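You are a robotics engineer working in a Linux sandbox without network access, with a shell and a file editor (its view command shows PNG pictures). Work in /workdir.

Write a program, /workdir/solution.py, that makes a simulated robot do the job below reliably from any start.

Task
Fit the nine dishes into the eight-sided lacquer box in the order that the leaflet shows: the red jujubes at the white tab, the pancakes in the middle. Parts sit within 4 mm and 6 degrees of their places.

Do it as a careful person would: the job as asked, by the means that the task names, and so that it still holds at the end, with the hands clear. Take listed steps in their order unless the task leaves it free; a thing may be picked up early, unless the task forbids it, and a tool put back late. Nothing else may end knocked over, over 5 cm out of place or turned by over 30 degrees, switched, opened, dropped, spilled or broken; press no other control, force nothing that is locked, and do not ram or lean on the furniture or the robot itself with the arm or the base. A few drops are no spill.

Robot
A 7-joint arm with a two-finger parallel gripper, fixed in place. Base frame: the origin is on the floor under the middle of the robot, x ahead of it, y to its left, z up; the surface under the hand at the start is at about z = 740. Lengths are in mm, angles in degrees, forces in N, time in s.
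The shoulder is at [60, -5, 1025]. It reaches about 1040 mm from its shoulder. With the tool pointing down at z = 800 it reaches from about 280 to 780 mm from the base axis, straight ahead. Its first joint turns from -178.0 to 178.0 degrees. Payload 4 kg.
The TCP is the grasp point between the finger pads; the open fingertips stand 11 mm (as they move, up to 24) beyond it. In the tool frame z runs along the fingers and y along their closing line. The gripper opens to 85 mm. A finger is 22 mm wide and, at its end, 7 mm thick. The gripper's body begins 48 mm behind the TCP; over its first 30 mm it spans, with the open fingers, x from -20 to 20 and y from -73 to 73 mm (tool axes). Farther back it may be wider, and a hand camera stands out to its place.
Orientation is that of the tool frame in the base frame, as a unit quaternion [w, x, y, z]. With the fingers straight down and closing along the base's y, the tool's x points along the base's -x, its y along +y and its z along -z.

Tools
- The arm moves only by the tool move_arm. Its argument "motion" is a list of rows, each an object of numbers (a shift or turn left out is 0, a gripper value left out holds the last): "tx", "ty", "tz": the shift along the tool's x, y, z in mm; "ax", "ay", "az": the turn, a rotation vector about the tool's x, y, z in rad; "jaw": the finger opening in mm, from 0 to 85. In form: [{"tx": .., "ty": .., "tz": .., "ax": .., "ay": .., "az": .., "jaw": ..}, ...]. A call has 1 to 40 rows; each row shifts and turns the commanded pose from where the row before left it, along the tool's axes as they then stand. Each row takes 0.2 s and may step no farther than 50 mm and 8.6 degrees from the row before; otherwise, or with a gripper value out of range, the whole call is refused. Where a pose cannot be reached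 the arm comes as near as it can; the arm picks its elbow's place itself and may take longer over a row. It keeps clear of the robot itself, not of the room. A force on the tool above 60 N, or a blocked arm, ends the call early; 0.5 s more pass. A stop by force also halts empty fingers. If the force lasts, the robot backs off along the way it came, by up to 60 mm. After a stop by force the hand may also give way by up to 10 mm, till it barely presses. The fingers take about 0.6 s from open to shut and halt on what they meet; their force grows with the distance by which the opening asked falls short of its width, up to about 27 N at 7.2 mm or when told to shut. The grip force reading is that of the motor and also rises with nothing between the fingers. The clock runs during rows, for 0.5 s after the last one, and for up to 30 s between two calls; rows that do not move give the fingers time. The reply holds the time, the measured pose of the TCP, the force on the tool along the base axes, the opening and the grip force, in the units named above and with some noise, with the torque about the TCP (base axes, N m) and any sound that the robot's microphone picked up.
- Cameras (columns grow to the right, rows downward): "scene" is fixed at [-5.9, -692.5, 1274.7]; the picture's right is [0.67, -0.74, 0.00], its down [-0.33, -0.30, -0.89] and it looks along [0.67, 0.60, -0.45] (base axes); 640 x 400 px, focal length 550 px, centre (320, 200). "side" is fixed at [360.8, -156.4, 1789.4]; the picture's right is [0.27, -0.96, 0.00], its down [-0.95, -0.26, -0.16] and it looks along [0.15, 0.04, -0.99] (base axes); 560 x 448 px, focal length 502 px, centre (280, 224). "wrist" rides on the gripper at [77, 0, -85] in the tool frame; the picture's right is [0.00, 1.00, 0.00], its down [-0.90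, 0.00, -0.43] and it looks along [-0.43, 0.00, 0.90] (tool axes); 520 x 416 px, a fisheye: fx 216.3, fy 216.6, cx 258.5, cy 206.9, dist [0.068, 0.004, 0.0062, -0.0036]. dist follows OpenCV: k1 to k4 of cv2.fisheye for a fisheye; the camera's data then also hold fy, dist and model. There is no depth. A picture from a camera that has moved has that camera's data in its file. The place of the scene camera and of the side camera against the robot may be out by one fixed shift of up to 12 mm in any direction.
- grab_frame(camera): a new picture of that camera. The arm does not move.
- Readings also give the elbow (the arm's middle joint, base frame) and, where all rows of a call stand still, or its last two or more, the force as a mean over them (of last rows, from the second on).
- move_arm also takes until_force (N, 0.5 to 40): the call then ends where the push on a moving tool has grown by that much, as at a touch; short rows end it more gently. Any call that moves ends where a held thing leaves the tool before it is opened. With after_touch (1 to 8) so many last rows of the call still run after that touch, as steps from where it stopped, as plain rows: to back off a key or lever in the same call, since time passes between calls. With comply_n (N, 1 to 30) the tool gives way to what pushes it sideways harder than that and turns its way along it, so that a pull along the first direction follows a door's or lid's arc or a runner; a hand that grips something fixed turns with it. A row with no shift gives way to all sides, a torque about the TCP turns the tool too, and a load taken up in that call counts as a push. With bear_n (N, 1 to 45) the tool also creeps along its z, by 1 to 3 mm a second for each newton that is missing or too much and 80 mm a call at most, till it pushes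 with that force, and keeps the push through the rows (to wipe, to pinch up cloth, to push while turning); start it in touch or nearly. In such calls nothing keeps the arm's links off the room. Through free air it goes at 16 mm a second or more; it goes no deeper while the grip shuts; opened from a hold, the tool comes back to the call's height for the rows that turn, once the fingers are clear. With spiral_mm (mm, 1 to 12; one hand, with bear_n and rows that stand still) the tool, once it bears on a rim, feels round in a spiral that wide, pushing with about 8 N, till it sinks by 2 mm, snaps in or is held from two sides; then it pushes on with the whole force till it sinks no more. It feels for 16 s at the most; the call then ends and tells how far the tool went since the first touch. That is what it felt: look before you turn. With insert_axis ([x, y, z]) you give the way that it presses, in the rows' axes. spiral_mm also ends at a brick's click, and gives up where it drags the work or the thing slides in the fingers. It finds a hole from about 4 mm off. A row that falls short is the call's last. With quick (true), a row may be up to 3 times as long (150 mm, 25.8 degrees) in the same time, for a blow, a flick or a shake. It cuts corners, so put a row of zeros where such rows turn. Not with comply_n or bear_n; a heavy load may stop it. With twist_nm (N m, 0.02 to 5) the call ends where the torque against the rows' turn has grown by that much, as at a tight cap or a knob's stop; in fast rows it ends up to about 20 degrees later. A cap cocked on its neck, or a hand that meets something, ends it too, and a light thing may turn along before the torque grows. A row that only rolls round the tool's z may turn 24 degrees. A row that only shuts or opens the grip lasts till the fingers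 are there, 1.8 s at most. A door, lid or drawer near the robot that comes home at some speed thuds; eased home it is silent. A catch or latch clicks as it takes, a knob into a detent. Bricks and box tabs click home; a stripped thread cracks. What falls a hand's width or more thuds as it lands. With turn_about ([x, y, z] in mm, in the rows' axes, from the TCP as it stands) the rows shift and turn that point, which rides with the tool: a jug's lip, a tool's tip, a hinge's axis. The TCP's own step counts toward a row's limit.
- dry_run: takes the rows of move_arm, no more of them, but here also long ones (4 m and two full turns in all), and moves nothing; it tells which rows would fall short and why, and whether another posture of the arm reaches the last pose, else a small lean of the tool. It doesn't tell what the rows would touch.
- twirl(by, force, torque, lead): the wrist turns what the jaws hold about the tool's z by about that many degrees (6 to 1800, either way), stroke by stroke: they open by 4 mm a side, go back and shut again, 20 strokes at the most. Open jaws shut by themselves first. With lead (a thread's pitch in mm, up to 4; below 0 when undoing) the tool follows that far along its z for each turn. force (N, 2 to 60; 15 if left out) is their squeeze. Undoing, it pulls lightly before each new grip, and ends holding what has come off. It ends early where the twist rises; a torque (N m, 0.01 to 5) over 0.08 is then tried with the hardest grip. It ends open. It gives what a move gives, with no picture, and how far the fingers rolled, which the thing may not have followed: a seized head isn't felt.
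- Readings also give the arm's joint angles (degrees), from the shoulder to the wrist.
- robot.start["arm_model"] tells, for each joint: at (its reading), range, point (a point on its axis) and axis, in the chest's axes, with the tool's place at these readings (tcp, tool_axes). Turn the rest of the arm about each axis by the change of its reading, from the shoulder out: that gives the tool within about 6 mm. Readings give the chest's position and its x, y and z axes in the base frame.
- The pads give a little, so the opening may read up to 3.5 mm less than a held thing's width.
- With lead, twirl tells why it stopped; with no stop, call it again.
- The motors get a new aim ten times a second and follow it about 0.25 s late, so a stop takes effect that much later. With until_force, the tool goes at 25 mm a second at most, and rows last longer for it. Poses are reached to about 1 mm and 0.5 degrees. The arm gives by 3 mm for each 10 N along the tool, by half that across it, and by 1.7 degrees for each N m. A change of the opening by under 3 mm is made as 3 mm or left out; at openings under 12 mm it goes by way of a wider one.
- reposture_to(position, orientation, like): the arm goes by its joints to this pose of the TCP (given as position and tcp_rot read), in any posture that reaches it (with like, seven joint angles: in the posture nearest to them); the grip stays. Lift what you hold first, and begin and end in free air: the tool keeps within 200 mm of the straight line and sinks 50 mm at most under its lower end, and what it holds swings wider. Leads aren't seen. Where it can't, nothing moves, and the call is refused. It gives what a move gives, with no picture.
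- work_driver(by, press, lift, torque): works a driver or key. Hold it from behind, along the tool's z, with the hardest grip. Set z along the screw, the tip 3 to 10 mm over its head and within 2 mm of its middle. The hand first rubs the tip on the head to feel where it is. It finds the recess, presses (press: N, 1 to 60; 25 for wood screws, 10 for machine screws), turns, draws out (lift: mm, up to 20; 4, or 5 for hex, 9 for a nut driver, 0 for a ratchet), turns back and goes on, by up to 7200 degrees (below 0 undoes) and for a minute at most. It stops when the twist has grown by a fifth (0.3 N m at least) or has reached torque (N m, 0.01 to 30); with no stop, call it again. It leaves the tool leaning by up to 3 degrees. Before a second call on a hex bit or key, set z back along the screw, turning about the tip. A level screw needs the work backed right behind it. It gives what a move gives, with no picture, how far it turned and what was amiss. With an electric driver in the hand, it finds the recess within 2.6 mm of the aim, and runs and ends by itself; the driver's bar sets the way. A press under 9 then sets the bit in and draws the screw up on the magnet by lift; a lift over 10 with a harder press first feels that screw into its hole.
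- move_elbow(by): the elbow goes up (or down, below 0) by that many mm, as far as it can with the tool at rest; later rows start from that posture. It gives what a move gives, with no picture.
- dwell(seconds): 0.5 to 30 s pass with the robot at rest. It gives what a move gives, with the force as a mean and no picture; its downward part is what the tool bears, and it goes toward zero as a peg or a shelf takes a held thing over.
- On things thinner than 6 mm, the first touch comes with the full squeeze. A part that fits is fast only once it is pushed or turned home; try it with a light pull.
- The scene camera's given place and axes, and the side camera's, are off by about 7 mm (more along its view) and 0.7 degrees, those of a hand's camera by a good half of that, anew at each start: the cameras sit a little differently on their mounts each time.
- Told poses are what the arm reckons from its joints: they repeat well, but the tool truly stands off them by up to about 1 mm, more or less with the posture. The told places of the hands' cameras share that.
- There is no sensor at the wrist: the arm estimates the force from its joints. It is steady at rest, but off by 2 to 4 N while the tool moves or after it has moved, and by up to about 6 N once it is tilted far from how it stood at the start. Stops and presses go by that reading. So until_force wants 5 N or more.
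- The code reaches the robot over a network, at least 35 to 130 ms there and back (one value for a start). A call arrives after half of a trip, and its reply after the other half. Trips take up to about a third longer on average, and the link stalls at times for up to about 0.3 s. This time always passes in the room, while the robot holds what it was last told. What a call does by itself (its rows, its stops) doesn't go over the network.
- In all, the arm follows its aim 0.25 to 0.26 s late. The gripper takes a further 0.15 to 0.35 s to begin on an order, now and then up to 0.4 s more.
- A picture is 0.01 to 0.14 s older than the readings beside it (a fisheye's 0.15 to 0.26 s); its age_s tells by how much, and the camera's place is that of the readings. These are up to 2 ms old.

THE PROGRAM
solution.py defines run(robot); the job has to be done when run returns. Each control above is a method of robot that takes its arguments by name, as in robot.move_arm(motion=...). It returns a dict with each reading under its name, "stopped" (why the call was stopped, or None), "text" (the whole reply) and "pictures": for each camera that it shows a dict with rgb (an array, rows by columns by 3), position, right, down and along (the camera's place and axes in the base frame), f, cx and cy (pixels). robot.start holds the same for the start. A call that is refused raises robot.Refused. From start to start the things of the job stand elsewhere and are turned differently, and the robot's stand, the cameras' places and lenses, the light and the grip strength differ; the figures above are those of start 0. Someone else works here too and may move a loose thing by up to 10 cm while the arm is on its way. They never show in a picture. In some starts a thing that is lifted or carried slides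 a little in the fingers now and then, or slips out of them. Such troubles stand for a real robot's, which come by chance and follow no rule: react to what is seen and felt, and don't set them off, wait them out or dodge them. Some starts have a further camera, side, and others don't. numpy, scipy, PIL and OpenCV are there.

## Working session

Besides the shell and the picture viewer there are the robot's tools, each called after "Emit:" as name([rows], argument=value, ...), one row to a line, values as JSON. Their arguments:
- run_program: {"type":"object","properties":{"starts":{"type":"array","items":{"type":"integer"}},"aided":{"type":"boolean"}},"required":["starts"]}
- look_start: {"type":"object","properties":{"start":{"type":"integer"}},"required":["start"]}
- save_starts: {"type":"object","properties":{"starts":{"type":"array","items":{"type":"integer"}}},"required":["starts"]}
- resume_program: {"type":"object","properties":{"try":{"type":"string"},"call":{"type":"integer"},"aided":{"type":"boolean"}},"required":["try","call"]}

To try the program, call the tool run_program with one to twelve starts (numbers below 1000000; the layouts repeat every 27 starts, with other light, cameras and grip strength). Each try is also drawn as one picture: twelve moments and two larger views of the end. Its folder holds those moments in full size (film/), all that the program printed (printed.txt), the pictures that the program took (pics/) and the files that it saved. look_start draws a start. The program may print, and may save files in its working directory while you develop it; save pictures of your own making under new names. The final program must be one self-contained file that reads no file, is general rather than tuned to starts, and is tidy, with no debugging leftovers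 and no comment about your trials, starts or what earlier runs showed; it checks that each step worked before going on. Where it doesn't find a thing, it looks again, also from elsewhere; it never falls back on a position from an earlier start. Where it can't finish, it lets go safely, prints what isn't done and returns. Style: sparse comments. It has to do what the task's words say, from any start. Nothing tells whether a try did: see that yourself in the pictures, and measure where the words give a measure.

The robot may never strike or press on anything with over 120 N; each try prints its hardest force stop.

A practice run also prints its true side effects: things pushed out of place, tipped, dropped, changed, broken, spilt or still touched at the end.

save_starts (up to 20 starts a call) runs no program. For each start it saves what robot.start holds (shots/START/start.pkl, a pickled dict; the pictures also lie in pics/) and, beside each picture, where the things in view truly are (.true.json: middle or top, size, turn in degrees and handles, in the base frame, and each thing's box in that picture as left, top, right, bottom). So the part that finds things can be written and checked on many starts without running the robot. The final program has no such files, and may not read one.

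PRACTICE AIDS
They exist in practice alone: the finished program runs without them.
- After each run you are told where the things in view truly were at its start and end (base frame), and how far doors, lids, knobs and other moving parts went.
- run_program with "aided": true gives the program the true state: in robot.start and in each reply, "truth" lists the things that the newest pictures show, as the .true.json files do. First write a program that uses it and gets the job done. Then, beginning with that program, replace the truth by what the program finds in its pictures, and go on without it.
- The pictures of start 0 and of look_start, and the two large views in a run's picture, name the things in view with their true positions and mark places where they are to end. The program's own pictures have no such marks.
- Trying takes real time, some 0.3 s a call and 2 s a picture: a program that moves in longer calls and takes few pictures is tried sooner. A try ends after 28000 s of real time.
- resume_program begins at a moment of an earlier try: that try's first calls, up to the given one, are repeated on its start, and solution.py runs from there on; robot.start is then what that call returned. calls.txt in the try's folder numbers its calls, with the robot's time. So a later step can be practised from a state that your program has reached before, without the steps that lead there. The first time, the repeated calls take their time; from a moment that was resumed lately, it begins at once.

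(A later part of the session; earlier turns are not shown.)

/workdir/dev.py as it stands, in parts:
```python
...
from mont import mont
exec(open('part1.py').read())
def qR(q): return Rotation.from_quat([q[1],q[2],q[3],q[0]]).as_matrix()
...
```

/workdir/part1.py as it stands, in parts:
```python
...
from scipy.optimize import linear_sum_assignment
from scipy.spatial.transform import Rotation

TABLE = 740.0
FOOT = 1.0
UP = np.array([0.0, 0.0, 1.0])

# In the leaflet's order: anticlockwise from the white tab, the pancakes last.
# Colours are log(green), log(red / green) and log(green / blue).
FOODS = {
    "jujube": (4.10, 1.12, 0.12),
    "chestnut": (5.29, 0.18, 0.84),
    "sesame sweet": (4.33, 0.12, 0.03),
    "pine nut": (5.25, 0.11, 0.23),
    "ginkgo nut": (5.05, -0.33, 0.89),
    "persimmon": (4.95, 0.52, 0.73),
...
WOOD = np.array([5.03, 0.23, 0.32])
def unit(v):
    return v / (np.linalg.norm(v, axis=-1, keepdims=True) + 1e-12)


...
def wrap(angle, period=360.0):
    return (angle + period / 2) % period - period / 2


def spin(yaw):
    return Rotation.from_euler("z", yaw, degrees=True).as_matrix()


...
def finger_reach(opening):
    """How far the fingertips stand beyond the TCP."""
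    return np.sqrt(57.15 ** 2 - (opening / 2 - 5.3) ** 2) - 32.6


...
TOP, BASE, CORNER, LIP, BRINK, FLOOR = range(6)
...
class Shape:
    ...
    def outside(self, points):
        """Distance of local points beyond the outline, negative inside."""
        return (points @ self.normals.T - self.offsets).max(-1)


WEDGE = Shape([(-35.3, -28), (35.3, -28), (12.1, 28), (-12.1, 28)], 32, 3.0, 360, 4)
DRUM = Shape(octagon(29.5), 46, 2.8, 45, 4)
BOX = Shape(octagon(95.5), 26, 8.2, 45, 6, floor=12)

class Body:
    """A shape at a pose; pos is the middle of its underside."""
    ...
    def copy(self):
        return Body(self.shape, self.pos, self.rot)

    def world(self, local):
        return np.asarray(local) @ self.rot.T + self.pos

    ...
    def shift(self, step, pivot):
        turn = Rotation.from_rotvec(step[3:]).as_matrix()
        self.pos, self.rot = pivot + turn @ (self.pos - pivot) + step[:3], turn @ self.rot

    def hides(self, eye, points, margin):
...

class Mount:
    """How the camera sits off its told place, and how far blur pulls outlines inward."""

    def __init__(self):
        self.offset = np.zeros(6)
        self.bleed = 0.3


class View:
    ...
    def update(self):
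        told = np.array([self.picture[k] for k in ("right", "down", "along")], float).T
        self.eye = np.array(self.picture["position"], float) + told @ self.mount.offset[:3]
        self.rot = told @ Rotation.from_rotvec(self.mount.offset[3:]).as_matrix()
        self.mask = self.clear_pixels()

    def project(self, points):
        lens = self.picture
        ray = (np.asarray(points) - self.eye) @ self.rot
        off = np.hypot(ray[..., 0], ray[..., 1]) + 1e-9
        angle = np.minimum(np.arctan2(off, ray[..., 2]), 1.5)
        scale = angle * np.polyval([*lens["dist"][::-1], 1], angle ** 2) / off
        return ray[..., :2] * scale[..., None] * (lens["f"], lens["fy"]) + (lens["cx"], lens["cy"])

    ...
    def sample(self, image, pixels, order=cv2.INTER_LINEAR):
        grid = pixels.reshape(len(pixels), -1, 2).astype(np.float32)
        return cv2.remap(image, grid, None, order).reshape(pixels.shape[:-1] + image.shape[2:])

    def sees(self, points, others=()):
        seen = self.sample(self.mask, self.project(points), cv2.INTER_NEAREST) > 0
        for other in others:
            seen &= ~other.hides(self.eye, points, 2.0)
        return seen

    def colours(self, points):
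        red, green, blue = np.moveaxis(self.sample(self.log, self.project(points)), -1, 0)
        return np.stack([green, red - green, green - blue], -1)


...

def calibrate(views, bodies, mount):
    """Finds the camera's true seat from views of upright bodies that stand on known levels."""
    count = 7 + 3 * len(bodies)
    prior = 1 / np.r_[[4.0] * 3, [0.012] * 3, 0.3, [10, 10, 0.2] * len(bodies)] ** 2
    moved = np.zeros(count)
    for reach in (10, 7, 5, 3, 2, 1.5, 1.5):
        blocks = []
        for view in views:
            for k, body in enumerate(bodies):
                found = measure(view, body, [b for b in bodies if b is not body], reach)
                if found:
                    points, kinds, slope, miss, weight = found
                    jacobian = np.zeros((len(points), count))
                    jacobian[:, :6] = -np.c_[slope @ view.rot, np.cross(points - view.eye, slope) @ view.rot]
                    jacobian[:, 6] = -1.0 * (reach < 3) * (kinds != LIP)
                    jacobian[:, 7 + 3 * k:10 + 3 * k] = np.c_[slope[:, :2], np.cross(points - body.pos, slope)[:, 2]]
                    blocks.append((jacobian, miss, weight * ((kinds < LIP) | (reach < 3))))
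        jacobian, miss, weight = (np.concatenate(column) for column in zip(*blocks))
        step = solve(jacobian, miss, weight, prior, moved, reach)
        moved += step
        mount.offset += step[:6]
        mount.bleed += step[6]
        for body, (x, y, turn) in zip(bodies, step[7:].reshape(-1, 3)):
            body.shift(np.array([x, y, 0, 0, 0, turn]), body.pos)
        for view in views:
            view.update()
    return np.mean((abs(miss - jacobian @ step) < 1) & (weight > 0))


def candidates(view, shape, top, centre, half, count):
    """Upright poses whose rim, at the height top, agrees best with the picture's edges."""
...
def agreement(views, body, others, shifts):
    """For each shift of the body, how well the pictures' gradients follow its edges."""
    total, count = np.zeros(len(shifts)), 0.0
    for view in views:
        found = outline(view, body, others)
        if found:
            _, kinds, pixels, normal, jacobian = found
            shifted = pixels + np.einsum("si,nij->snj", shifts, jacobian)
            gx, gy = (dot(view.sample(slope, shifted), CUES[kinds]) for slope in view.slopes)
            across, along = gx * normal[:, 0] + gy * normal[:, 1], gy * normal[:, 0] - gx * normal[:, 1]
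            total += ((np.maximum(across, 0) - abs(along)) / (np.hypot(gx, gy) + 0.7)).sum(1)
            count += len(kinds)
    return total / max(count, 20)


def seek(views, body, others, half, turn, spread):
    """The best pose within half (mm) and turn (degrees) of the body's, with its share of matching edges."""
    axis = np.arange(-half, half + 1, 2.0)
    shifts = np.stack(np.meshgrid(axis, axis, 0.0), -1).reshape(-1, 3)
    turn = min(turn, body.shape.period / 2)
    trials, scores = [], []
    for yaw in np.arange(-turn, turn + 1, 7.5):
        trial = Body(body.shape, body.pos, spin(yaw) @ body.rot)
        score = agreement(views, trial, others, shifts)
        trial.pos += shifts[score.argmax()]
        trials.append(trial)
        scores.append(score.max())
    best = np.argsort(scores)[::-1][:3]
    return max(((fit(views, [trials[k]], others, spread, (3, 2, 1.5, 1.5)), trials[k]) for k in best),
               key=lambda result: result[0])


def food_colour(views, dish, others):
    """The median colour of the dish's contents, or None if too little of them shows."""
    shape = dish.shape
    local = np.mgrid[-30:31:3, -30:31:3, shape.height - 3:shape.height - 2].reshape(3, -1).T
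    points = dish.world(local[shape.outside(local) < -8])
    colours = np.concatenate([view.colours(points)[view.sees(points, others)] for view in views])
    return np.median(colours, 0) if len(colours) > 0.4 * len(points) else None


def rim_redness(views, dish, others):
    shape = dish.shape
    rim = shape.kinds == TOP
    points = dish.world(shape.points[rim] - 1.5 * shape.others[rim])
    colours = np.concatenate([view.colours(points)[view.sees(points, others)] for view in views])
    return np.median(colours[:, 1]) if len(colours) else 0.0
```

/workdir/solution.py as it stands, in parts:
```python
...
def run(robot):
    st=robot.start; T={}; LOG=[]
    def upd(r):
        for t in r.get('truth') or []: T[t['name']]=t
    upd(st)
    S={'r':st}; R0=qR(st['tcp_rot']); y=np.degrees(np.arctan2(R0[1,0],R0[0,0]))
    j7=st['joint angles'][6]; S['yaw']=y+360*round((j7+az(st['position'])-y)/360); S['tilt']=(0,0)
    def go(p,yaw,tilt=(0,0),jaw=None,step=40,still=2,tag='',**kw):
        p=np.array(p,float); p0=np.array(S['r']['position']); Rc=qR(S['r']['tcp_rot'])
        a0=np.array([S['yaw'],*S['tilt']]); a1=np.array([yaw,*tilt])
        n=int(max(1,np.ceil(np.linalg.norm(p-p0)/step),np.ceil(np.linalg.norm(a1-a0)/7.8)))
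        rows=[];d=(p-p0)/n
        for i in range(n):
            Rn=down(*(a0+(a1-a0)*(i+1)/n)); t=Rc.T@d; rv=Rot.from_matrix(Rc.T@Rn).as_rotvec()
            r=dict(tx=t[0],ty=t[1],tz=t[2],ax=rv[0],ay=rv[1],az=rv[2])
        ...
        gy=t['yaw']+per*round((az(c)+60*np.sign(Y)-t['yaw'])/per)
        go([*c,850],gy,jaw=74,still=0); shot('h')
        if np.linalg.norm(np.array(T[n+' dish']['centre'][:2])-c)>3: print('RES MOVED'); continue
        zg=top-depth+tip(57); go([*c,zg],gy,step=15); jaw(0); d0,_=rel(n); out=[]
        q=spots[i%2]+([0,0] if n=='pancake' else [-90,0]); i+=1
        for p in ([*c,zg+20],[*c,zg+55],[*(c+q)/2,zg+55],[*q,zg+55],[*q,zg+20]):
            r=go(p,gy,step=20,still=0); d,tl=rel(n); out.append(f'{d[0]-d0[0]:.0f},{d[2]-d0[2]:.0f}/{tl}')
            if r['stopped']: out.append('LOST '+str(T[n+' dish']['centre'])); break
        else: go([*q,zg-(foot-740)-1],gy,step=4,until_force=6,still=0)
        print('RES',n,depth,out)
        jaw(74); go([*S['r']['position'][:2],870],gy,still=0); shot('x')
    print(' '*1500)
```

View /workdir/v/a.png

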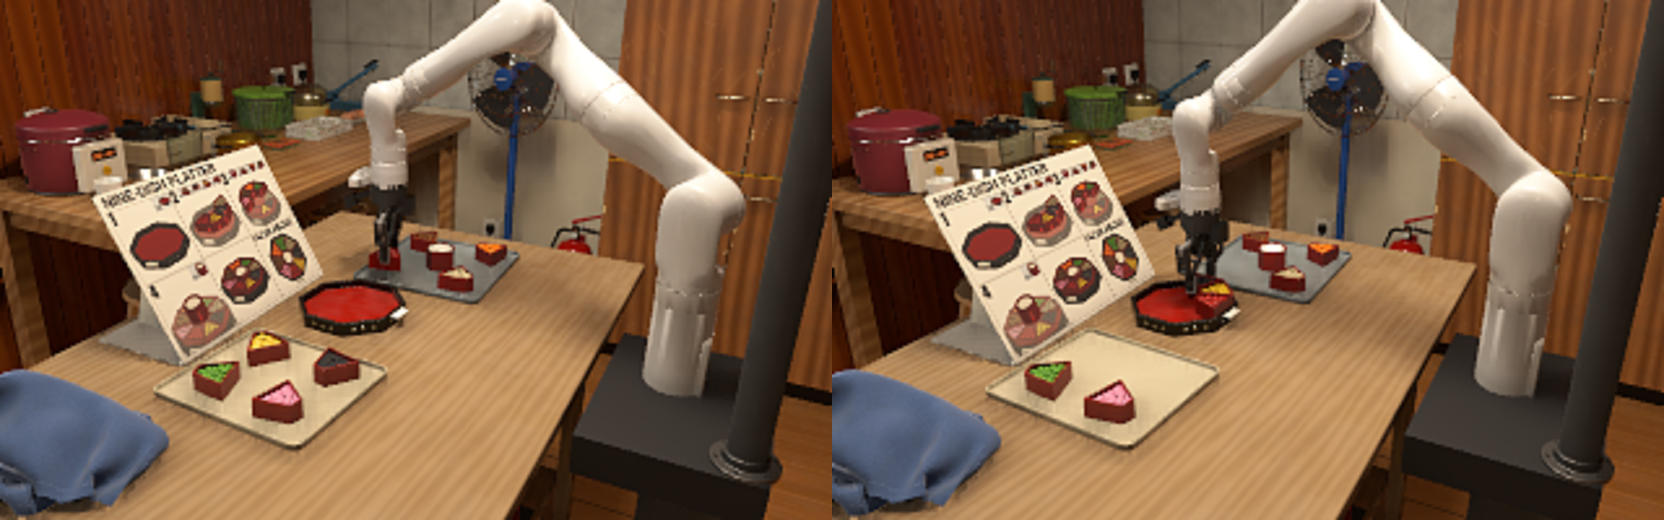

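```bash
cd /workdir && python3 - <<'EOF'
s=open('part1.py').read()
s=s[:s.index("def rim_redness")].rstrip()+"\n"
s=s.replace("from scipy.spatial.transform import Rotation\n","from scipy.spatial.transform import Rotation\n")
s=s.replace("""TABLE = 740.0
FOOT = 1.0
UP = np.array([0.0, 0.0, 1.0])
""","""UP = np.array([0.0, 0.0, 1.0])
SHOULDER = np.array([60.0, 0.0, 1025.0])
WRIST = 309.5
CAMERA = np.array([77.0, 0.0, -85.0])
TABLE, TRAY, TRAY_RIM = 740.0, 744.0, 753.0
FOOT = 1.0
BOX_FLOOR = 12.0
RING = 59.5
HEADROOM = 14.0
""")
s=s.replace("45, 6, floor=12)","45, 6, floor=BOX_FLOOR)")
a=s.index("def seek("); b=s.index("def food_colour")
s=s[:a]+'''def seek(views, body, others, half, turn, spread):
    """The best pose within half (mm) and turn (degrees) of the body's, with its share of matching edges."""
    axis = np.arange(-half, half + 1, 2.0)
    shifts = np.stack(np.meshgrid(axis, axis, 0.0), -1).reshape(-1, 3)
    turn = min(turn, body.shape.period / 2)
    trials, scores = [], []
    for yaw in np.linspace(-turn, turn, 2 * int(np.ceil(turn / 7.5)) + 1):
        trial = Body(body.shape, body.pos, spin(yaw) @ body.rot)
        score = agreement(views, trial, others, shifts)
        trial.pos += shifts[score.argmax()]
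        trials.append(trial)
        scores.append(score.max())
    best = np.argsort(scores)[::-1][:3]
    return max(((fit(views, [trials[k]], others, spread, (3, 2, 1.5, 1.5)), trials[k]) for k in best),
               key=lambda result: result[0])


'''+s[b:]
s+='''

def facing(views, body):
    """The views that show the body from not too flat an angle."""
    return [view for view in views if unit(view.eye - body.top)[2] > 0.6 and view.sees(body.top[None])[0]]


def find_dishes(views, known):
    """The dishes in the views besides the known bodies, each with its share of matching edges."""
    found = []
    for view in views:
        for shape, count in ((WEDGE, 14), (DRUM, 3)):
            tried = []
            for guess in candidates(view, shape, TRAY + shape.height, view.eye, 260, count):
                sure = [dish for share, dish in found if share > 0.8] + [b for b in known if b.shape is not BOX]
                if any(gap(guess, b) < 25 for b in sure) or any(gap(guess, b) < 9 for b in tried):
                    continue
                tried.append(guess)
                share, dish = seek(facing(views, guess), guess, known, 10, 180, (4, 4, 4, 1, 1, 6))
                if share > 0.55:
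                    found.append((share, dish))
    kept = []
    for share, dish in sorted(found, key=lambda item: -item[0]):
        if all(gap(dish, other) > 35 for _, other in kept):
            kept.append((share, dish))
    return kept


def face_tab(views, box):
    """Turns the box's frame so that its -y side carries the white tab; False if none stands out."""
    local = np.array([(x, -104, 16) for x in (-11, 0, 11, -30, 30)], float)
    scores = []
    for k in range(8):
        points = box.world(local @ spin(45 * k).T)
        blues = [view.sample(view.log, view.project(points))[:, 2] for view in views
                 if view.sees(points).all() and not box.hides(view.eye, points, 0).any()]
        scores.append(np.median([b[:3].min() - b[3:].max() for b in blues]) if blues else 0)
    box.rot = spin(45 * np.argmax(scores)) @ box.rot
    return max(scores) > 0.15
'''
s=s.replace('''class Mount:''','''def gap(a, b):
    return np.linalg.norm((a.top - b.top)[:2])


class Mount:''')
open('part1.py','w').write(s)
EOF
cat > part2.py <<'EOF'


def azimuth(pos):
    return np.degrees(np.arctan2(pos[1] - SHOULDER[1], pos[0] - SHOULDER[0]))


def pointing(yaw, lean=(0, 0)):
    """The tool pointing down at this yaw, then leant by a level rotation vector (degrees)."""
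    return Rotation.from_rotvec([*lean, 0], degrees=True).as_matrix() @ spin(yaw) @ np.diag([1.0, -1, -1])


def attitude(pos, rot, wrist=0.0):
    """The yaw and lean of the tool, the yaw unwrapped to suit the last joint's angle."""
    lean = unit(np.cross(-UP, rot[:, 2])) * np.degrees(np.arccos(np.clip(-rot[2, 2], -1, 1)))
    flat = Rotation.from_rotvec(-lean, degrees=True).as_matrix() @ rot
    middle = azimuth(pos) + wrist
    return np.r_[middle + wrap(np.degrees(np.arctan2(flat[1, 0], flat[0, 0])) - middle), lean[:2]]


def twist(pos, rot):
    return abs(attitude(pos, rot)[0] - azimuth(pos))


def strain(pos, rot):
    """By how much the wrist would lie outside the arm's easy reach."""
    distance = np.linalg.norm(pos - WRIST * rot[..., 2] - SHOULDER, axis=-1)
    return np.maximum(0, np.maximum(distance - 726, 340 - distance))


def finger_room(pos, rot, opening, bodies):
    """The least distance of the fingers from the bodies, and the nearest of these."""
    half, tip = opening / 2, finger_reach(opening)
    profile = ((0, 0), (4, 0), (8, 0), (0, 10), (10, 10), (12, 22), (15, 38), (30, 44))
    points = np.array([(x, side * (half + out), tip - back)
                       for x in (-11, -5, 0, 5, 11) for side in (-1, 1) for out, back in profile]) @ rot.T + pos
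    rooms = []
    for body in bodies:
        local = body.local(points)
        beside = body.shape.outside(local)
        if body.shape is BOX:
            beside = np.maximum(beside, -beside - BOX.wall + 1)
        rooms.append(np.maximum(beside, 3 * (local[:, 2] - body.shape.height)).min())
    return min(rooms), bodies[np.argmin(rooms)]


class Setback(Exception):
    """A step did not work."""


class Arm:
    def __init__(self, robot):
        self.robot, self.mount = robot, Mount()
        self.note(robot.start)

    def note(self, reply):
        w, x, y, z = reply["tcp_rot"]
        self.pos, self.rot = np.array(reply["position"], float), Rotation.from_quat([x, y, z, w]).as_matrix()
        self.opening, self.wrist = reply["width"], reply["joint angles"][6]

    def attitude(self):
        return attitude(self.pos, self.rot, self.wrist)

    def follow(self, path, speed, jaw=None, feel=False):
        """Runs through rows of position, yaw and lean; False if it was stopped on the way."""
        path = np.array([np.r_[self.pos, self.attitude()], *path])
        steps = np.diff(path, axis=0)
        ticks = np.maximum(np.linalg.norm(steps[:, :3], axis=1) / (0.2 * speed),
                           np.linalg.norm(steps[:, 3:], axis=1) / 7.5)
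        ticks = np.r_[0, np.cumsum(ticks + 1e-6)]
        rows, pos, rot = [], self.pos, self.rot
        for tick in np.linspace(0, ticks[-1], int(np.ceil(ticks[-1])) + 1)[1:]:
            aim = np.array([np.interp(tick, ticks, column) for column in path.T])
            turned = pointing(aim[3], aim[4:])
            step = np.r_[(aim[:3] - pos) @ rot, Rotation.from_matrix(rot.T @ turned).as_rotvec()]
            rows.append(dict(zip(("tx", "ty", "tz", "ax", "ay", "az"), step.tolist())))
            pos, rot = aim[:3], turned
        if jaw is not None:
            rows[0]["jaw"] = float(jaw)
        rows += [{"tx": 0.0}] * (0 if feel else 2)
        for first in range(0, len(rows), 40):
            reply = self.robot.move_arm(motion=rows[first:first + 40], **({"until_force": 7} if feel else {}))
            self.note(reply)
            if reply["stopped"]:
                return False
        return True

    def go(self, pos, rot, speed=200, jaw=None, feel=False):
        return self.follow([np.r_[pos, attitude(pos, rot)]], speed, jaw, feel)

    def slide(self, shift, speed=100, feel=False):
        return self.follow([np.r_[self.pos + shift, self.attitude()]], speed, feel=feel)

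    def travel(self, pos, rot, jaw=None):
        """Takes the empty hand to a pose, above everything on the table."""
        if self.pos[2] < TABLE + 90:
            self.slide(UP * (TABLE + 100 - self.pos[2]))
        if not self.go(pos, rot, jaw=jaw):
            raise Setback("the arm was stopped on its way")

    def jaws(self, opening):
        self.note(self.robot.move_arm(motion=[{"jaw": float(opening)}, {"tx": 0.0}, {"tx": 0.0}]))

    def look(self):
        picture = self.robot.grab_frame(camera="wrist")["pictures"]["wrist"]
        return View(picture, self.pos, self.rot, self.opening, self.mount)

    def look_at(self, target, distance, yaw=0.0, sideways=0.0, forward=0.0):
        """A picture of the target, with the tool leant forward as far as reach asks."""
        heading = azimuth(target)
        for lean in np.arange(forward, 46, 3):
            rot = pointing(heading + yaw, (spin(heading) @ [sideways, -lean, 0])[:2])
            pos = target - rot @ [55, 0, distance]
            if not strain(pos, rot):
                break
        self.travel(pos, rot, jaw=85)
        return self.look()


class Job:
    def __init__(self, robot):
        self.arm = Arm(robot)
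        self.first = View(robot.start["pictures"]["wrist"], self.arm.pos, self.arm.rot, self.arm.opening,
                          self.arm.mount)
        self.box = None
        self.dishes = {}
        self.seated = set()
        self.colours = {name: np.array(colour) for name, colour in FOODS.items()}
        self.overview = []
        self.grip = None

    def bodies(self, but=None):
        return [self.box] + [dish for name, dish in self.dishes.items() if name != but]

    def place(self, name):
        if name == "pancake":
            return Body(DRUM, self.box.world(BOX_FLOOR * UP), self.box.rot)
        turn = spin(45 * list(FOODS).index(name))
        return Body(WEDGE, self.box.world(turn @ [0, -RING, BOX_FLOOR]), self.box.rot @ turn)

    def around_box(self, ahead, left, z=TABLE + 30):
        """A point given from the box's middle, as the robot faces it."""
        return spin(azimuth(self.box.pos)) @ [ahead, left, 0] + [*self.box.pos[:2], z]

    # Finding things

    def spot_box(self, view):
        """The red-floored octagon that fits the view best, if any does."""
        best, least = None, 0.6
        for box in candidates(view, BOX, TABLE + BOX.height, view.eye, 600, 6):
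            share = fit([view], [box], [], (8, 8, 6, 0.5, 0.5, 5))
            if share > least:
                best, least = box, share
        return best and Body(BOX, [*best.pos[:2], TABLE], spin(best.yaw))

    def find_box(self):
        """Finds the box and its tab, and the camera's true seat by views from all round."""
        box = self.spot_box(self.first)
        for heading in (0, -45, 45, -90, 90, -20, 20, None):
            if box:
                side = np.sign(self.arm.wrist) or 1
                views = [self.arm.look_at(box.top, distance, side * yaw, sideways, forward)
                         for distance, yaw, sideways, forward in ((150, 140, 0, 0), (80, 90, 0, 0), (120, 45, 20, 0),
                                                                  (110, 0, 0, 22), (80, -45, 0, 0), (120, -90, -20, 0))]
                self.arm.mount.__init__()
                for view in views:
                    view.update()
                closer = self.spot_box(views[0])
                if closer and calibrate(views, [closer], self.arm.mount) > 0.7 and face_tab(views, closer):
                    self.box = closer
                    return views
            if heading is not None:
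                box = self.spot_box(self.arm.look_at(spin(heading) @ [560, 0, TABLE], 260))
        raise Setback("the box is not to be seen")

    def identify(self, views):
        """Notes where the loose dishes in the views are; returns their names."""
        names = [name for name in FOODS if name not in self.seated]
        known = [self.box] + [self.dishes[name] for name in self.seated]
        found = [(share, dish, food_colour(facing(views, dish), dish, known)) for share, dish in find_dishes(views, known)]
        found = [item for item in found if item[2] is not None]
        costs = np.zeros((len(names), len(found) + len(names)))
        for i, name in enumerate(names):
            for j, (share, dish, colour) in enumerate(found):
                unlike = np.linalg.norm((colour - self.colours[name]) / (0.35, 0.15, 0.15))
                stayed = name in self.dishes and gap(dish, self.dishes[name]) < 10
                misfit = (dish.shape is DRUM) != (name == "pancake")
                costs[i, j] = unlike + 10 * (0.5 - share) - 2 * stayed + 100 * misfit
        matches = {names[i]: found[j] for i, j in zip(*linear_sum_assignment(costs)) if costs[i, j] < 0}
        for name, (_, dish, colour) in matches.items():
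            if name not in self.dishes:
                self.colours[name] = colour
            self.dishes[name] = dish
        return set(matches)

    def survey(self, wanted, ahead=-20):
        views = [self.arm.look_at(self.around_box(ahead, left), 190) for left in (-310, -150, 150, 310)]
        return views, wanted <= self.identify(views)

    def prepare(self):
        views = self.find_box()
        bare = np.array([self.around_box(-150, left, TABLE) for left in range(-60, 61, 10)])
        self.wood = np.median(np.concatenate([view.colours(bare)[view.sees(bare)] for view in views]), 0)
        for name in FOODS:
            self.colours[name] += 0.8 * (self.wood - WOOD) * (0, 1, 1)
        for ahead in (-20, -120, 60):
            more, _ = self.survey(set(FOODS), ahead)
            self.overview += more
            if len(self.dishes) == len(FOODS):
                break
        self.overview += views
        calibrate(self.overview, self.bodies(), self.arm.mount, (3, 2, 1.5, 1.5))

    def search(self, name):
        """Looks for a dish round its last place, then over the whole table."""
        if name in self.dishes:
            last = np.r_[self.dishes[name].pos[:2], TABLE + 35]
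            across = spin(azimuth(last)) @ [0, 70, 0]
            if name in self.identify([self.arm.look_at(last + side * across, 160) for side in (-1, 1)]):
                return
        if not any(self.survey({name}, ahead)[1] for ahead in (-20, -140, 60)):
            raise Setback("it is not to be seen")

    def track_box(self, view, others):
        """Follows small shifts of the box, taken together with the dishes in it."""
        box = self.box.copy()
        group = [box] + [self.dishes[name].copy() for name in self.seated]
        share = fit([view], group, others, (2, 2, 0.3, 0.05, 0.05, 1), (4, 3, 2, 1.5))
        if share > 0.45:
            self.set_box(box)
        return share > 0.45

    def set_box(self, box):
        self.box = Body(BOX, [*box.pos[:2], TABLE], spin(box.yaw))
        self.dishes.update({name: self.place(name) for name in self.seated})

    def lies_right(self, name, views):
        place, others = self.place(name), self.bodies(but=name)
        share, dish = seek(views, place, others, 6, 7.5, (3, 3, 0.5, 0.1, 0.1, 6))
        colour = food_colour(views, place, others)
        return (share > 0.33 and gap(dish, place) < 3.5 and abs(wrap(dish.yaw - place.yaw)) < 5.5
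                and colour is not None and np.linalg.norm((colour - self.colours[name])[1:]) < 0.4)

    def inspect(self):
        """Finds the box anew and checks every dish in it."""
        for ahead in (0, -90):
            views = [self.arm.look_at(self.around_box(ahead, left), 130) for left in (-70, 70)]
            if all(self.track_box(view, []) for view in views):
                break
            box = self.spot_box(self.arm.look_at(self.around_box(ahead, 0), 220))
            if box:
                views = [self.arm.look_at(box.top, 130, yaw) for yaw in (-70, 70)]
                if fit(views, [box], [], (8, 8, 0.3, 0.05, 0.05, 4)) > 0.4 and face_tab(views, box):
                    self.set_box(box)
                    break
        else:
            raise Setback("the box is not to be seen")
        self.seated = {name for name in self.seated if self.lies_right(name, views)}

    # Handling

    def held(self):
        return Body(self.grip.shape, self.arm.pos + self.arm.rot @ self.grip.pos, self.arm.rot @ self.grip.rot)

    def hand_for(self, pos, rot):
        """The tool's pose that brings the held dish to this pose."""
        tool = rot @ self.grip.rot.T
        return pos - tool @ self.grip.pos, tool

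    def plan_grasp(self, name):
        """The easiest grasp on two parallel faces: pose, opening, and the dish's pose in the tool."""
        dish, place, others = self.dishes[name], self.place(name), self.bodies(but=name)
        shape = dish.shape
        width, depth = 2 * shape.offsets[0], 15 if shape is WEDGE else 12
        pivot, reach = (shape.height - depth / 2) * UP, finger_reach(width) - depth / 2
        options = []
        for flip in range(0, 360, 180 if shape is WEDGE else 45):
            for pitch in range(-40, 41, 5):
                seat = pointing(flip) @ Rotation.from_euler("y", pitch, degrees=True).as_matrix()
                grip = Body(shape, reach * UP - seat.T @ pivot, seat.T)
                for roll in range(-14, 15, 2):
                    rot = dish.rot @ Rotation.from_rotvec(roll * spin(flip)[:, 0], degrees=True).as_matrix() @ seat
                    pos = dish.world(pivot) - reach * rot[:, 2]
                    if strain(pos, rot) or strain(pos + 25 * UP, rot) or (pos + rot @ CAMERA)[2] < TABLE + 95:
                        continue
                    twists = [twist(pos, rot)] + [twist(place.pos, place.rot @ seat)] * (shape is WEDGE)
                    awkward = max(max(twists) - 150, 0) / 10 + sum(twists) / 1000
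                    options.append(((pitch / 10) ** 2 + (roll / 3) ** 2 + awkward, pos, rot, grip))
        if not options:
            raise Setback("it lies out of reach")
        plans = []
        for cost, pos, rot, grip in sorted(options, key=lambda option: option[0])[:40]:
            for slack in (18, 13, 9, 6):
                room = min(finger_room(pos, rot, width + slack, others)[0], slack / 2)
                plans.append((cost + 10 * max(4 - room, 0) - room / 10, room, pos, rot, width + slack, grip))
        return min(plans, key=lambda plan: plan[0])[1:]

    def sight(self, name):
        """Measures a dish by two close views, ending above it; False if it isn't where it was."""
        _, pos, rot, opening, _ = self.plan_grasp(name)
        above = pos - 65 * rot[:, 2]
        aside = min((above + side * 70 * rot[:, 1] + 25 * UP for side in (-1, 1)),
                    key=lambda point: np.linalg.norm(point - SHOULDER))
        views = []
        for point in (aside, above):
            self.arm.travel(point, rot, jaw=opening)
            views.append(self.arm.look())
        others = self.bodies(but=name)
        share, dish = seek(views, self.dishes[name], others, 8, 15, (4, 4, 4, 3, 3, 6))
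        if min(fit([view], [dish.copy()], others, [0.3] * 6, (2, 1.5)) for view in views) < 0.4 or share < 0.5:
            return False
        if dish.tilt < 3:
            dish.rot = spin(dish.yaw)
            fit(views, [dish], others, (2, 2, 2, 0.05, 0.05, 2), (2, 1.5))
        fit(views[1:], [dish], others, (1, 1, 0.1, 0.05, 0.05, 1), (2, 1.5))
        self.dishes[name] = dish
        return True

    def pick(self, name):
        if name not in self.dishes or not self.sight(name):
            self.search(name)
            if not self.sight(name):
                raise Setback("it could not be measured")
        room, pos, rot, opening, grip = self.plan_grasp(name)
        if room < 0.5:
            raise Setback("the fingers have no room")
        back = 28 * rot[:, 2]
        self.arm.go(pos - back, rot, 100, jaw=opening)
        if np.linalg.norm(self.arm.pos - pos + back) > 4 or not self.arm.go(pos, rot, 25, feel=True):
            self.arm.slide(-back)
            raise Setback("the fingers did not get round it")
        if np.linalg.norm(self.arm.pos - pos) > 0.7:
            self.arm.go(pos, rot, 25)
        self.arm.jaws(0)
        if abs(self.arm.opening - 2 * grip.shape.offsets[0]) > 3:
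            self.let_go(opening)
            raise Setback("the grip missed")
        self.grip = grip
        self.arm.slide(24 * UP, 60)
        if not self.see_hold(name, self.arm.look()):
            self.arm.slide(-28 * UP, 20, feel=True)
            self.let_go(opening)
            raise Setback("it sat badly in the fingers")

    def check_hold(self, name):
        self.dishes[name] = self.held()
        if self.arm.opening < 2 * self.grip.shape.offsets[0] - 4:
            self.grip = None
            raise Setback("it slipped out")

    def see_hold(self, name, view):
        """Measures how the dish sits in the fingers."""
        self.check_hold(name)
        dish, rot = self.held(), self.arm.rot
        shifts = np.array([x * rot[:, 0] - z * UP for x in range(-4, 5) for z in range(-4, 15)])
        dish.pos += shifts[agreement([view], dish, [], shifts).argmax()]
        if fit([view], [dish], [], (1.5, 0.3, 3, 0.2, 1, 0.2), (3, 2, 1.5, 1.5), rot) < 0.4:
            return False
        self.grip = Body(dish.shape, (dish.pos - self.arm.pos) @ rot, rot.T @ dish.rot)
        return True

    def let_go(self, opening):
        self.arm.jaws(opening)
        self.grip = None
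        self.arm.slide(-50 * self.arm.rot[:, 2])

    def carry(self, name, pos, rot):
        """Takes the held dish to a pose, low, and round rather than over the other things."""
        start, shape = self.held().pos, self.grip.shape
        t = np.linspace(0, 1, 41)[:, None]
        attitudes = self.arm.attitude() * (1 - t) + attitude(*self.hand_for(pos, rot)) * t
        tools = np.array([pointing(row[0], row[1:]) for row in attitudes])
        pulls = [0 * UP] + [spin(angle)[:, 0] * size for angle in range(0, 360, 45) for size in (120, 260)]
        curves = np.array([start * (1 - t) ** 3 + 3 * (start + a) * t * (1 - t) ** 2
                           + 3 * (pos + b) * t ** 2 * (1 - t) + pos * t ** 3 for a in pulls for b in pulls]) * (1, 1, 0)
        foot = np.r_[shape.points[shape.kinds == BASE][::3], np.c_[shape.outline, 0 * shape.offsets]]
        feet = curves[:, :, None] + np.einsum("tij,pj->tpi", tools @ self.grip.rot, foot)
        heights = np.full(curves.shape[:2], TRAY_RIM)
        for body in self.bodies(but=name):
            over = body.shape.outside((feet - body.top) @ spin(body.yaw)).min(-1) < 12
            top = body.top[2] + body.shape.radius * np.sin(np.radians(body.tilt))
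            heights = np.where(over, np.maximum(heights, top), heights)
        lengths = np.linalg.norm(np.diff(curves, axis=1, prepend=curves[:, :1]), axis=2)
        hands = curves + (heights + HEADROOM)[..., None] * UP - tools @ self.grip.pos
        depth = curves @ spin(azimuth(self.box.pos))[:, 0]
        astray = np.maximum(depth - depth[0, [0, -1]].max() - 5, 0) + strain(hands, tools)
        best = ((lengths * (1 + (heights - TRAY_RIM) / 4)).sum(1) + 30 * astray.sum(1)).argmin()
        need = heights[best] + HEADROOM
        need[[0, -1]] = np.maximum(need[[0, -1]], (start[2], pos[2]))
        along = np.cumsum(lengths[best])
        height = (need - 0.7 * np.maximum(abs(along[:, None] - along) - 12, 0)).max(1)
        path = np.c_[curves[best] + height[:, None] * UP - tools @ self.grip.pos, attitudes]
        arrived = height[0] < start[2] + 4 or self.arm.follow(path[:1], 80)
        arrived = arrived and self.arm.follow(path, 130)
        self.check_hold(name)
        if not arrived:
            raise Setback("the arm was stopped on its way")

    def steer(self, name, pos, rot, speed):
        """Moves the held dish gently; False if it touched something."""
        free = self.arm.go(*self.hand_for(pos, rot), speed, feel=True)
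        self.check_hold(name)
        return free

    def free_spot(self, name):
        """A flat, bare spot near the held dish, where it can be taken from straight above."""
        dish, others = self.held(), self.bodies(but=name)
        rot = spin(dish.yaw)
        disc = np.mgrid[-56:57:4, -56:57:4, 0:1].reshape(3, -1).T
        disc = disc[np.linalg.norm(disc, axis=1) < 58]
        spots = [self.around_box(ahead, left, TRAY) for ahead in range(-240, 21, 20) for left in range(-360, 361, 20)]
        for spot in sorted(spots, key=lambda spot: np.linalg.norm((spot - dish.pos)[:2])):
            if strain(*self.hand_for(spot + 20 * UP, rot)) or strain(spot + 110 * UP, pointing(0)):
                continue
            if any(np.linalg.norm((spot - body.pos)[:2]) < body.shape.radius + 75 for body in others):
                continue
            views = [view for view in self.overview if unit(view.eye - spot)[2] > 0.75 and view.sees(spot + disc).all()]
            if views and np.median([self.roughness(view, spot + disc) for view in views]) < 1:
                return spot, rot
        raise Setback("there is no free spot to set it down")

    def roughness(self, view, points):
        """Below 1 where the points show plain table or tray."""
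        edges = np.hypot(*(view.sample(slope, view.project(points))[:, 1] for slope in view.slopes))
        return max(np.percentile(edges, 99) / 0.45, abs(np.median(view.colours(points)[:, 0]) - self.wood[0]) / 0.7)

    def set_aside(self, name):
        spot, rot = self.free_spot(name)
        self.carry(name, spot + 20 * UP, rot)
        self.steer(name, spot - 12 * UP, rot, 15)
        self.dishes[name].pos[2] = min(self.dishes[name].pos[2], TRAY)
        self.let_go(self.arm.opening + 14)

    def goal(self, name):
        """The held dish's place, the pancakes turned the shortest way."""
        place = self.place(name)
        if place.shape is DRUM:
            turn = azimuth(place.pos) - azimuth(self.arm.pos) + self.held().yaw
            place.rot = spin(turn + wrap(place.yaw - turn, 45))
        return place

    def can_seat(self, name):
        goal = self.goal(name)
        pos, rot = self.hand_for(goal.pos, goal.rot)
        inside = [self.box] + [self.dishes[other] for other in self.seated]
        return rot[2, 2] < -0.99 and finger_room(pos, rot, self.arm.opening + 2, inside)[0] > 0

    def seat(self, name):
        """Lowers the held dish into its place: a wedge first outward of it, where its sides have play."""
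        above = WEDGE.height + HEADROOM
        goal = self.goal(name)
        self.carry(name, goal.pos + above * UP, goal.rot)
        for nudge in ((0, 0), (0, 1), (1.5, 0), (-1.5, 0), (0, -1.5)):
            view = self.arm.look()
            self.see_hold(name, view)
            if not self.track_box(view, [self.held()]):
                raise Setback("the box is not where it was")
            goal = self.goal(name)
            stages = ((-4, above), (-4, 21), (1.2, 21), (1.2, 5)) if goal.shape is WEDGE else ((0, above), (0, 26), (0, 5))
            if all(self.steer(name, goal.world([nudge[0], inward + nudge[1], z]), goal.rot, 20) for inward, z in stages):
                if self.steer(name, goal.pos + 3 * UP, goal.rot, 10):
                    self.steer(name, goal.pos - 7 * UP, goal.rot, 10)
            if abs(self.held().pos[2] - goal.pos[2]) > 3:
                self.see_hold(name, self.arm.look())
            if abs(self.held().pos[2] - goal.pos[2]) <= 3:
                self.let_go(self.arm.opening + 8)
                return
            self.arm.slide((goal.pos[2] + above - self.held().pos[2]) * UP, 50)
        raise Setback("it does not go down into its place")

    def fit_in(self, name):
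        self.pick(name)
        if not self.can_seat(name):
            self.set_aside(name)
            return
        self.seat(name)
        self.seated.add(name)
        self.dishes[name] = self.place(name)
        self.arm.slide(35 * UP)
        view = self.arm.look()
        if not (self.track_box(view, []) and self.lies_right(name, [view])):
            self.inspect()

    def recover(self, name):
        near_box = np.linalg.norm((self.arm.pos - self.box.pos)[:2]) < 160
        if self.grip:
            self.set_aside(name)
        if near_box:
            self.inspect()

    def work(self):
        self.prepare()
        tries = dict.fromkeys(FOODS, 0)
        while True:
            if len(self.seated) == len(FOODS):
                self.inspect()
            name = next((name for name in FOODS if name not in self.seated), None)
            if name is None:
                return
            tries[name] += 1
            if tries[name] > 14:
                raise Setback(f"the {name} dish would not go in")
            try:
                self.fit_in(name)
            except Setback as setback:
                print(f"{name}: {setback}")
                self.recover(name)

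    def withdraw(self):
        if self.grip:
            self.arm.slide((TABLE - 5 - self.held().pos[2]) * UP, 15, feel=True)
            self.let_go(self.arm.opening + 8)
        self.arm.slide(max(TABLE + 180 - self.arm.pos[2], 0) * UP)


def run(robot):
    job = Job(robot)
    try:
        job.work()
    except (Setback, robot.Refused) as reason:
        print(f"Stopped: {reason}")
    job.withdraw()
    missing = [name for name in FOODS if name not in job.seated]
    print("Not in the box: " + ", ".join(missing) if missing else "All nine dishes are in the box.")
EOF
python3 - <<'EOF'
s=open('/workdir/part1.py').read()
s=s.replace('''def calibrate(views, bodies, mount):
    """Finds the camera's true seat from views of upright bodies that stand on known levels."""
    count = 7 + 3 * len(bodies)
    prior = 1 / np.r_[[4.0] * 3, [0.012] * 3, 0.3, [10, 10, 0.2] * len(bodies)] ** 2
    moved = np.zeros(count)
    for reach in (10, 7, 5, 3, 2, 1.5, 1.5):''','''def calibrate(views, bodies, mount, reaches=(10, 7, 5, 3, 2, 1.5, 1.5)):
    """Finds the camera's true seat from views of the box, on the table, and of any dishes."""
    count = 7 + 4 * len(bodies)
    spreads = [(10, 10, 0.01 if body.shape is BOX else 3, 0.2) for body in bodies]
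    prior = 1 / np.r_[[4.0] * 3, [0.012] * 3, 0.3, np.ravel(spreads)] ** 2
    moved = np.zeros(count)
    for reach in reaches:''')
s=s.replace("jacobian[:, 7 + 3 * k:10 + 3 * k] = np.c_[slope[:, :2], np.cross","jacobian[:, 7 + 4 * k:11 + 4 * k] = np.c_[slope, np.cross")
s=s.replace("""        for body, (x, y, turn) in zip(bodies, step[7:].reshape(-1, 3)):
            body.shift(np.array([x, y, 0, 0, 0, turn]), body.pos)""","""        for body, change in zip(bodies, step[7:].reshape(-1, 4)):
            body.shift(np.r_[change[:3], 0, 0, change[3]], body.pos)""")
open('/workdir/part1.py','w').write(s)
EOF
cat > debug.py <<'EOF'


import pickle as _pk, time as _tm
np.set_printoptions(precision=1, suppress=True, linewidth=220)
_S = {'n': 0, 'job': None, 't': 0, 'truth': {}}
def _b(b): return 'None' if b is None else f"{b.pos} y{b.yaw:.1f} t{b.tilt:.1f}"
def _wrap(cls, fn, show):
    f = getattr(cls, fn)
    def g(self, *a, **k):
        r = f(self, *a, **k); show(self, r, *a, **k); return r
    setattr(cls, fn, g)
def _note(self, r, reply):
    _S['t'] = reply['time_s']; _S['reply'] = reply
    for t in reply.get('truth') or []: _S['truth'][t['name']] = t
_wrap(Arm, 'note', _note)
def _follow(self, r, path, speed, jaw=None, feel=False):
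    e = np.r_[self.pos, self.attitude()] - path[-1]; R = _S['reply']
    print(f"   mv t{_S['t']:.0f} {np.array(path[-1])} err{e} F{np.array(R['wrist_force'])} w{R['width']} j{np.round(R['joint angles']).astype(int)[[2,3,6]]}", 'feel' * feel, (R['stopped'] or '')[:70], *[l for l in R['text'].split('\n') if 'sound' in l.lower()])
_wrap(Arm, 'follow', _follow)
_wrap(Arm, 'jaws', lambda s, r, o: print('   jaws', round(o), s.opening, _S['reply']['grasp_force']))
def _look(self, v):
    _S['n'] += 1; v.n = _S['n']; j = _S['job']; print('   look', _S['n'])
    _pk.dump(dict(cam=v.picture, pos=v.tool_pos, rot=v.tool_rot, opening=v.opening, mount=(self.mount.offset.copy(), self.mount.bleed), truth=dict(_S['truth']),
                  box=j.box and (j.box.pos, j.box.rot), dishes={k: (d.pos, d.rot) for k, d in j.dishes.items()}, seated=set(j.seated), colours=dict(j.colours)), open(f"v_{_S['n']:03d}.pkl", 'wb'))
_wrap(Arm, 'look', _look)
_wrap(Job, '__init__', lambda s, r, robot: _S.update(job=s))
_wrap(Job, 'prepare', lambda s, r: print('PREP', s.arm.mount.offset[:3], np.degrees(s.arm.mount.offset[3:]).round(2).tolist(), round(s.arm.mount.bleed, 2), 'box', _b(s.box), 'wood', s.wood.round(2).tolist()))
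_wrap(Job, 'identify', lambda s, r, v: print('IDENT', [x.n for x in v], *[f"\n      {k} {_b(s.dishes[k])} {s.colours[k].round(2).tolist()}" for k in FOODS if k in r]))
_wrap(Job, 'sight', lambda s, r, n: print('SIGHT', n, r, _b(s.dishes[n])))
_wrap(Job, 'plan_grasp', lambda s, r, n: print('  plan', n, 'room', round(r[0], 1), r[1], attitude(r[1], r[2]), 'tw', round(twist(r[1], r[2])), 'open', r[3]))
_wrap(Job, 'see_hold', lambda s, r, n, v: print('HOLD', n, r, s.grip.pos, round(float(np.degrees(np.arcsin(s.grip.rot[0, 2]))), 1), 'at', _b(s.held())))
_wrap(Job, 'track_box', lambda s, r, v, o: print('BOX', r, _b(s.box)))
_wrap(Job, 'lies_right', lambda s, r, n, v: print('LIES', n, r))
_wrap(Job, 'can_seat', lambda s, r, n: print('CAN', n, r))
_wrap(Job, 'free_spot', lambda s, r, n: print('SPOT', n, r[0]))
_wrap(Job, 'inspect', lambda s, r: print('INSPECT', len(s.seated)))
_fit, _seek, _fd, _cal, _tab, _fc = fit, seek, find_dishes, calibrate, face_tab, food_colour
def fit(*a, **k):
    r = _fit(*a, **k)
    if not _S.get('q'): print(f'     fit {r:.2f}', _b(a[1][0]))
    return r
def seek(*a):
    q = _S.get('q'); _S['q'] = 1; r = _seek(*a); _S['q'] = q
    if not q: print(f'     seek {r[0]:.2f} d', a[1].local(r[1].pos), f'{wrap(r[1].yaw - a[1].yaw):.1f} tilt {r[1].tilt:.1f}')
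    return r
def find_dishes(*a, **k):
    _S['q'] = 1; t = _tm.time(); r = _fd(*a, **k); _S['q'] = 0
    print('  found', round(_tm.time() - t), 's', [(round(float(s), 2), 'WD'[d.shape is DRUM], *d.pos.round().astype(int).tolist()) for s, d in r]); return r
def calibrate(*a):
    r = _cal(*a); print('  cal', round(r, 2)); return r
def food_colour(*a):
    r = _fc(*a); print('     col', None if r is None else r.round(2).tolist()); return r
_run = run
def run(robot):
    import traceback
    try: _run(robot)
    except Exception: print('CRASH', traceback.format_exc())
    print('END', _S['t'], _S['n']); print(' ' * 1500)
EOF
cat > build.sh <<'EOF'
#!/bin/bash
cd /workdir; if [ "$1" = final ]; then cat part1.py part2.py > solution.py; else cat part1.py part2.py debug.py $1 > solution.py; fi; python3 -c "import solution"
EOF
chmod +x build.sh; ./build.sh
```

```text
(no output)
```

Emit:
run_program(starts=[35])

```text
start 35: the program ran to its end; ended at 42 s after 28 calls; force stops 0; side effects: none; picture: runs/008_start35/film.png
truly, at the start (base frame, mm): eight-sided lacquer box middle [630.0, 26.0, 753.0], turned -92.0 degrees; jujube dish middle [661.0, -161.0, 760.0], turned -168.0 degrees; chestnut dish middle [675.0, 242.0, 760.0], turned -128.0 degrees; sesame sweet dish middle [539.0, 249.0, 760.0], turned -13.0 degrees; pine nut dish middle [501.0, -165.0, 760.0], turned 72.0 degrees; ginkgo nut dish middle [681.0, 357.0, 760.0], turned -73.0 degrees; persimmon dish middle [506.0, -335.0, 760.0], turned -98.0 degrees; walnut dish middle [666.0, -331.0, 760.0], turned -73.0 degrees; rice puff dish middle [546.0, 365.0, 760.0], turned 77.0 degrees; pancake dish middle [584.0, -248.0, 767.0], turned -78.0 degrees; cream feast tray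 middle [610.0, 303.0, 746.0], turned -93.0 degrees; platter leaflet middle [873.0, 119.0, 873.0], turned -89.0 degrees
truly, at the end (base frame, mm): eight-sided lacquer box middle [630.0, 26.0, 753.0], turned -92.0 degrees; jujube dish middle [661.0, -161.0, 760.0], turned -168.0 degrees; chestnut dish middle [675.0, 242.0, 760.0], turned -128.0 degrees; sesame sweet dish middle [539.0, 249.0, 760.0], turned -13.0 degrees; pine nut dish middle [501.0, -165.0, 760.0], turned 72.0 degrees; ginkgo nut dish middle [681.0, 357.0, 760.0], turned -73.0 degrees; persimmon dish middle [506.0, -335.0, 760.0], turned -98.0 degrees; walnut dish middle [666.0, -331.0, 760.0], turned -73.0 degrees; rice puff dish middle [546.0, 365.0, 760.0], turned 77.0 degrees; pancake dish middle [584.0, -248.0, 767.0], turned -78.0 degrees; cream feast tray middle [610.0, 303.0, 746.0], turned -93.0 degrees
lf, *a, **k); show(self, r, *a, **k); return r
  File "solution.py", line 652, in prepare
    more, _ = self.survey(set(FOODS), ahead)
              ~~~~~~~~~~~^^^^^^^^^^^^^^^^^^^
  File "solution.py", line 643, in survey
    return views, wanted <= self.identify(views)
                            ~~~~~~~~~~~~~^^^^^^^
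  File "solution.py", line 979, in g
    r = f(self, *a, **k); show(self, r, *a, **k); return r
  File "solution.py", line 625, in identify
    found = [(share, dish, food_colour(facing(views, dish), dish, known)) for share, dish in find_dishes(views, known)]
                           ~~~~~~~~~~~^^^^^^^^^^^^^^^^^^^^^^^^^^^^^^^^^^
  File "solution.py", line 1021, in food_colour
    r = _fc(*a); print('     col', None if r is None else r.round(2).tolist()); return r
  File "solution.py", line 406, in food_colour
    colours = np.concatenate([view.colours(points)[view.sees(points, others)] for view in views])
ValueError: need at least one array to concatenate

END 41.9 14
```

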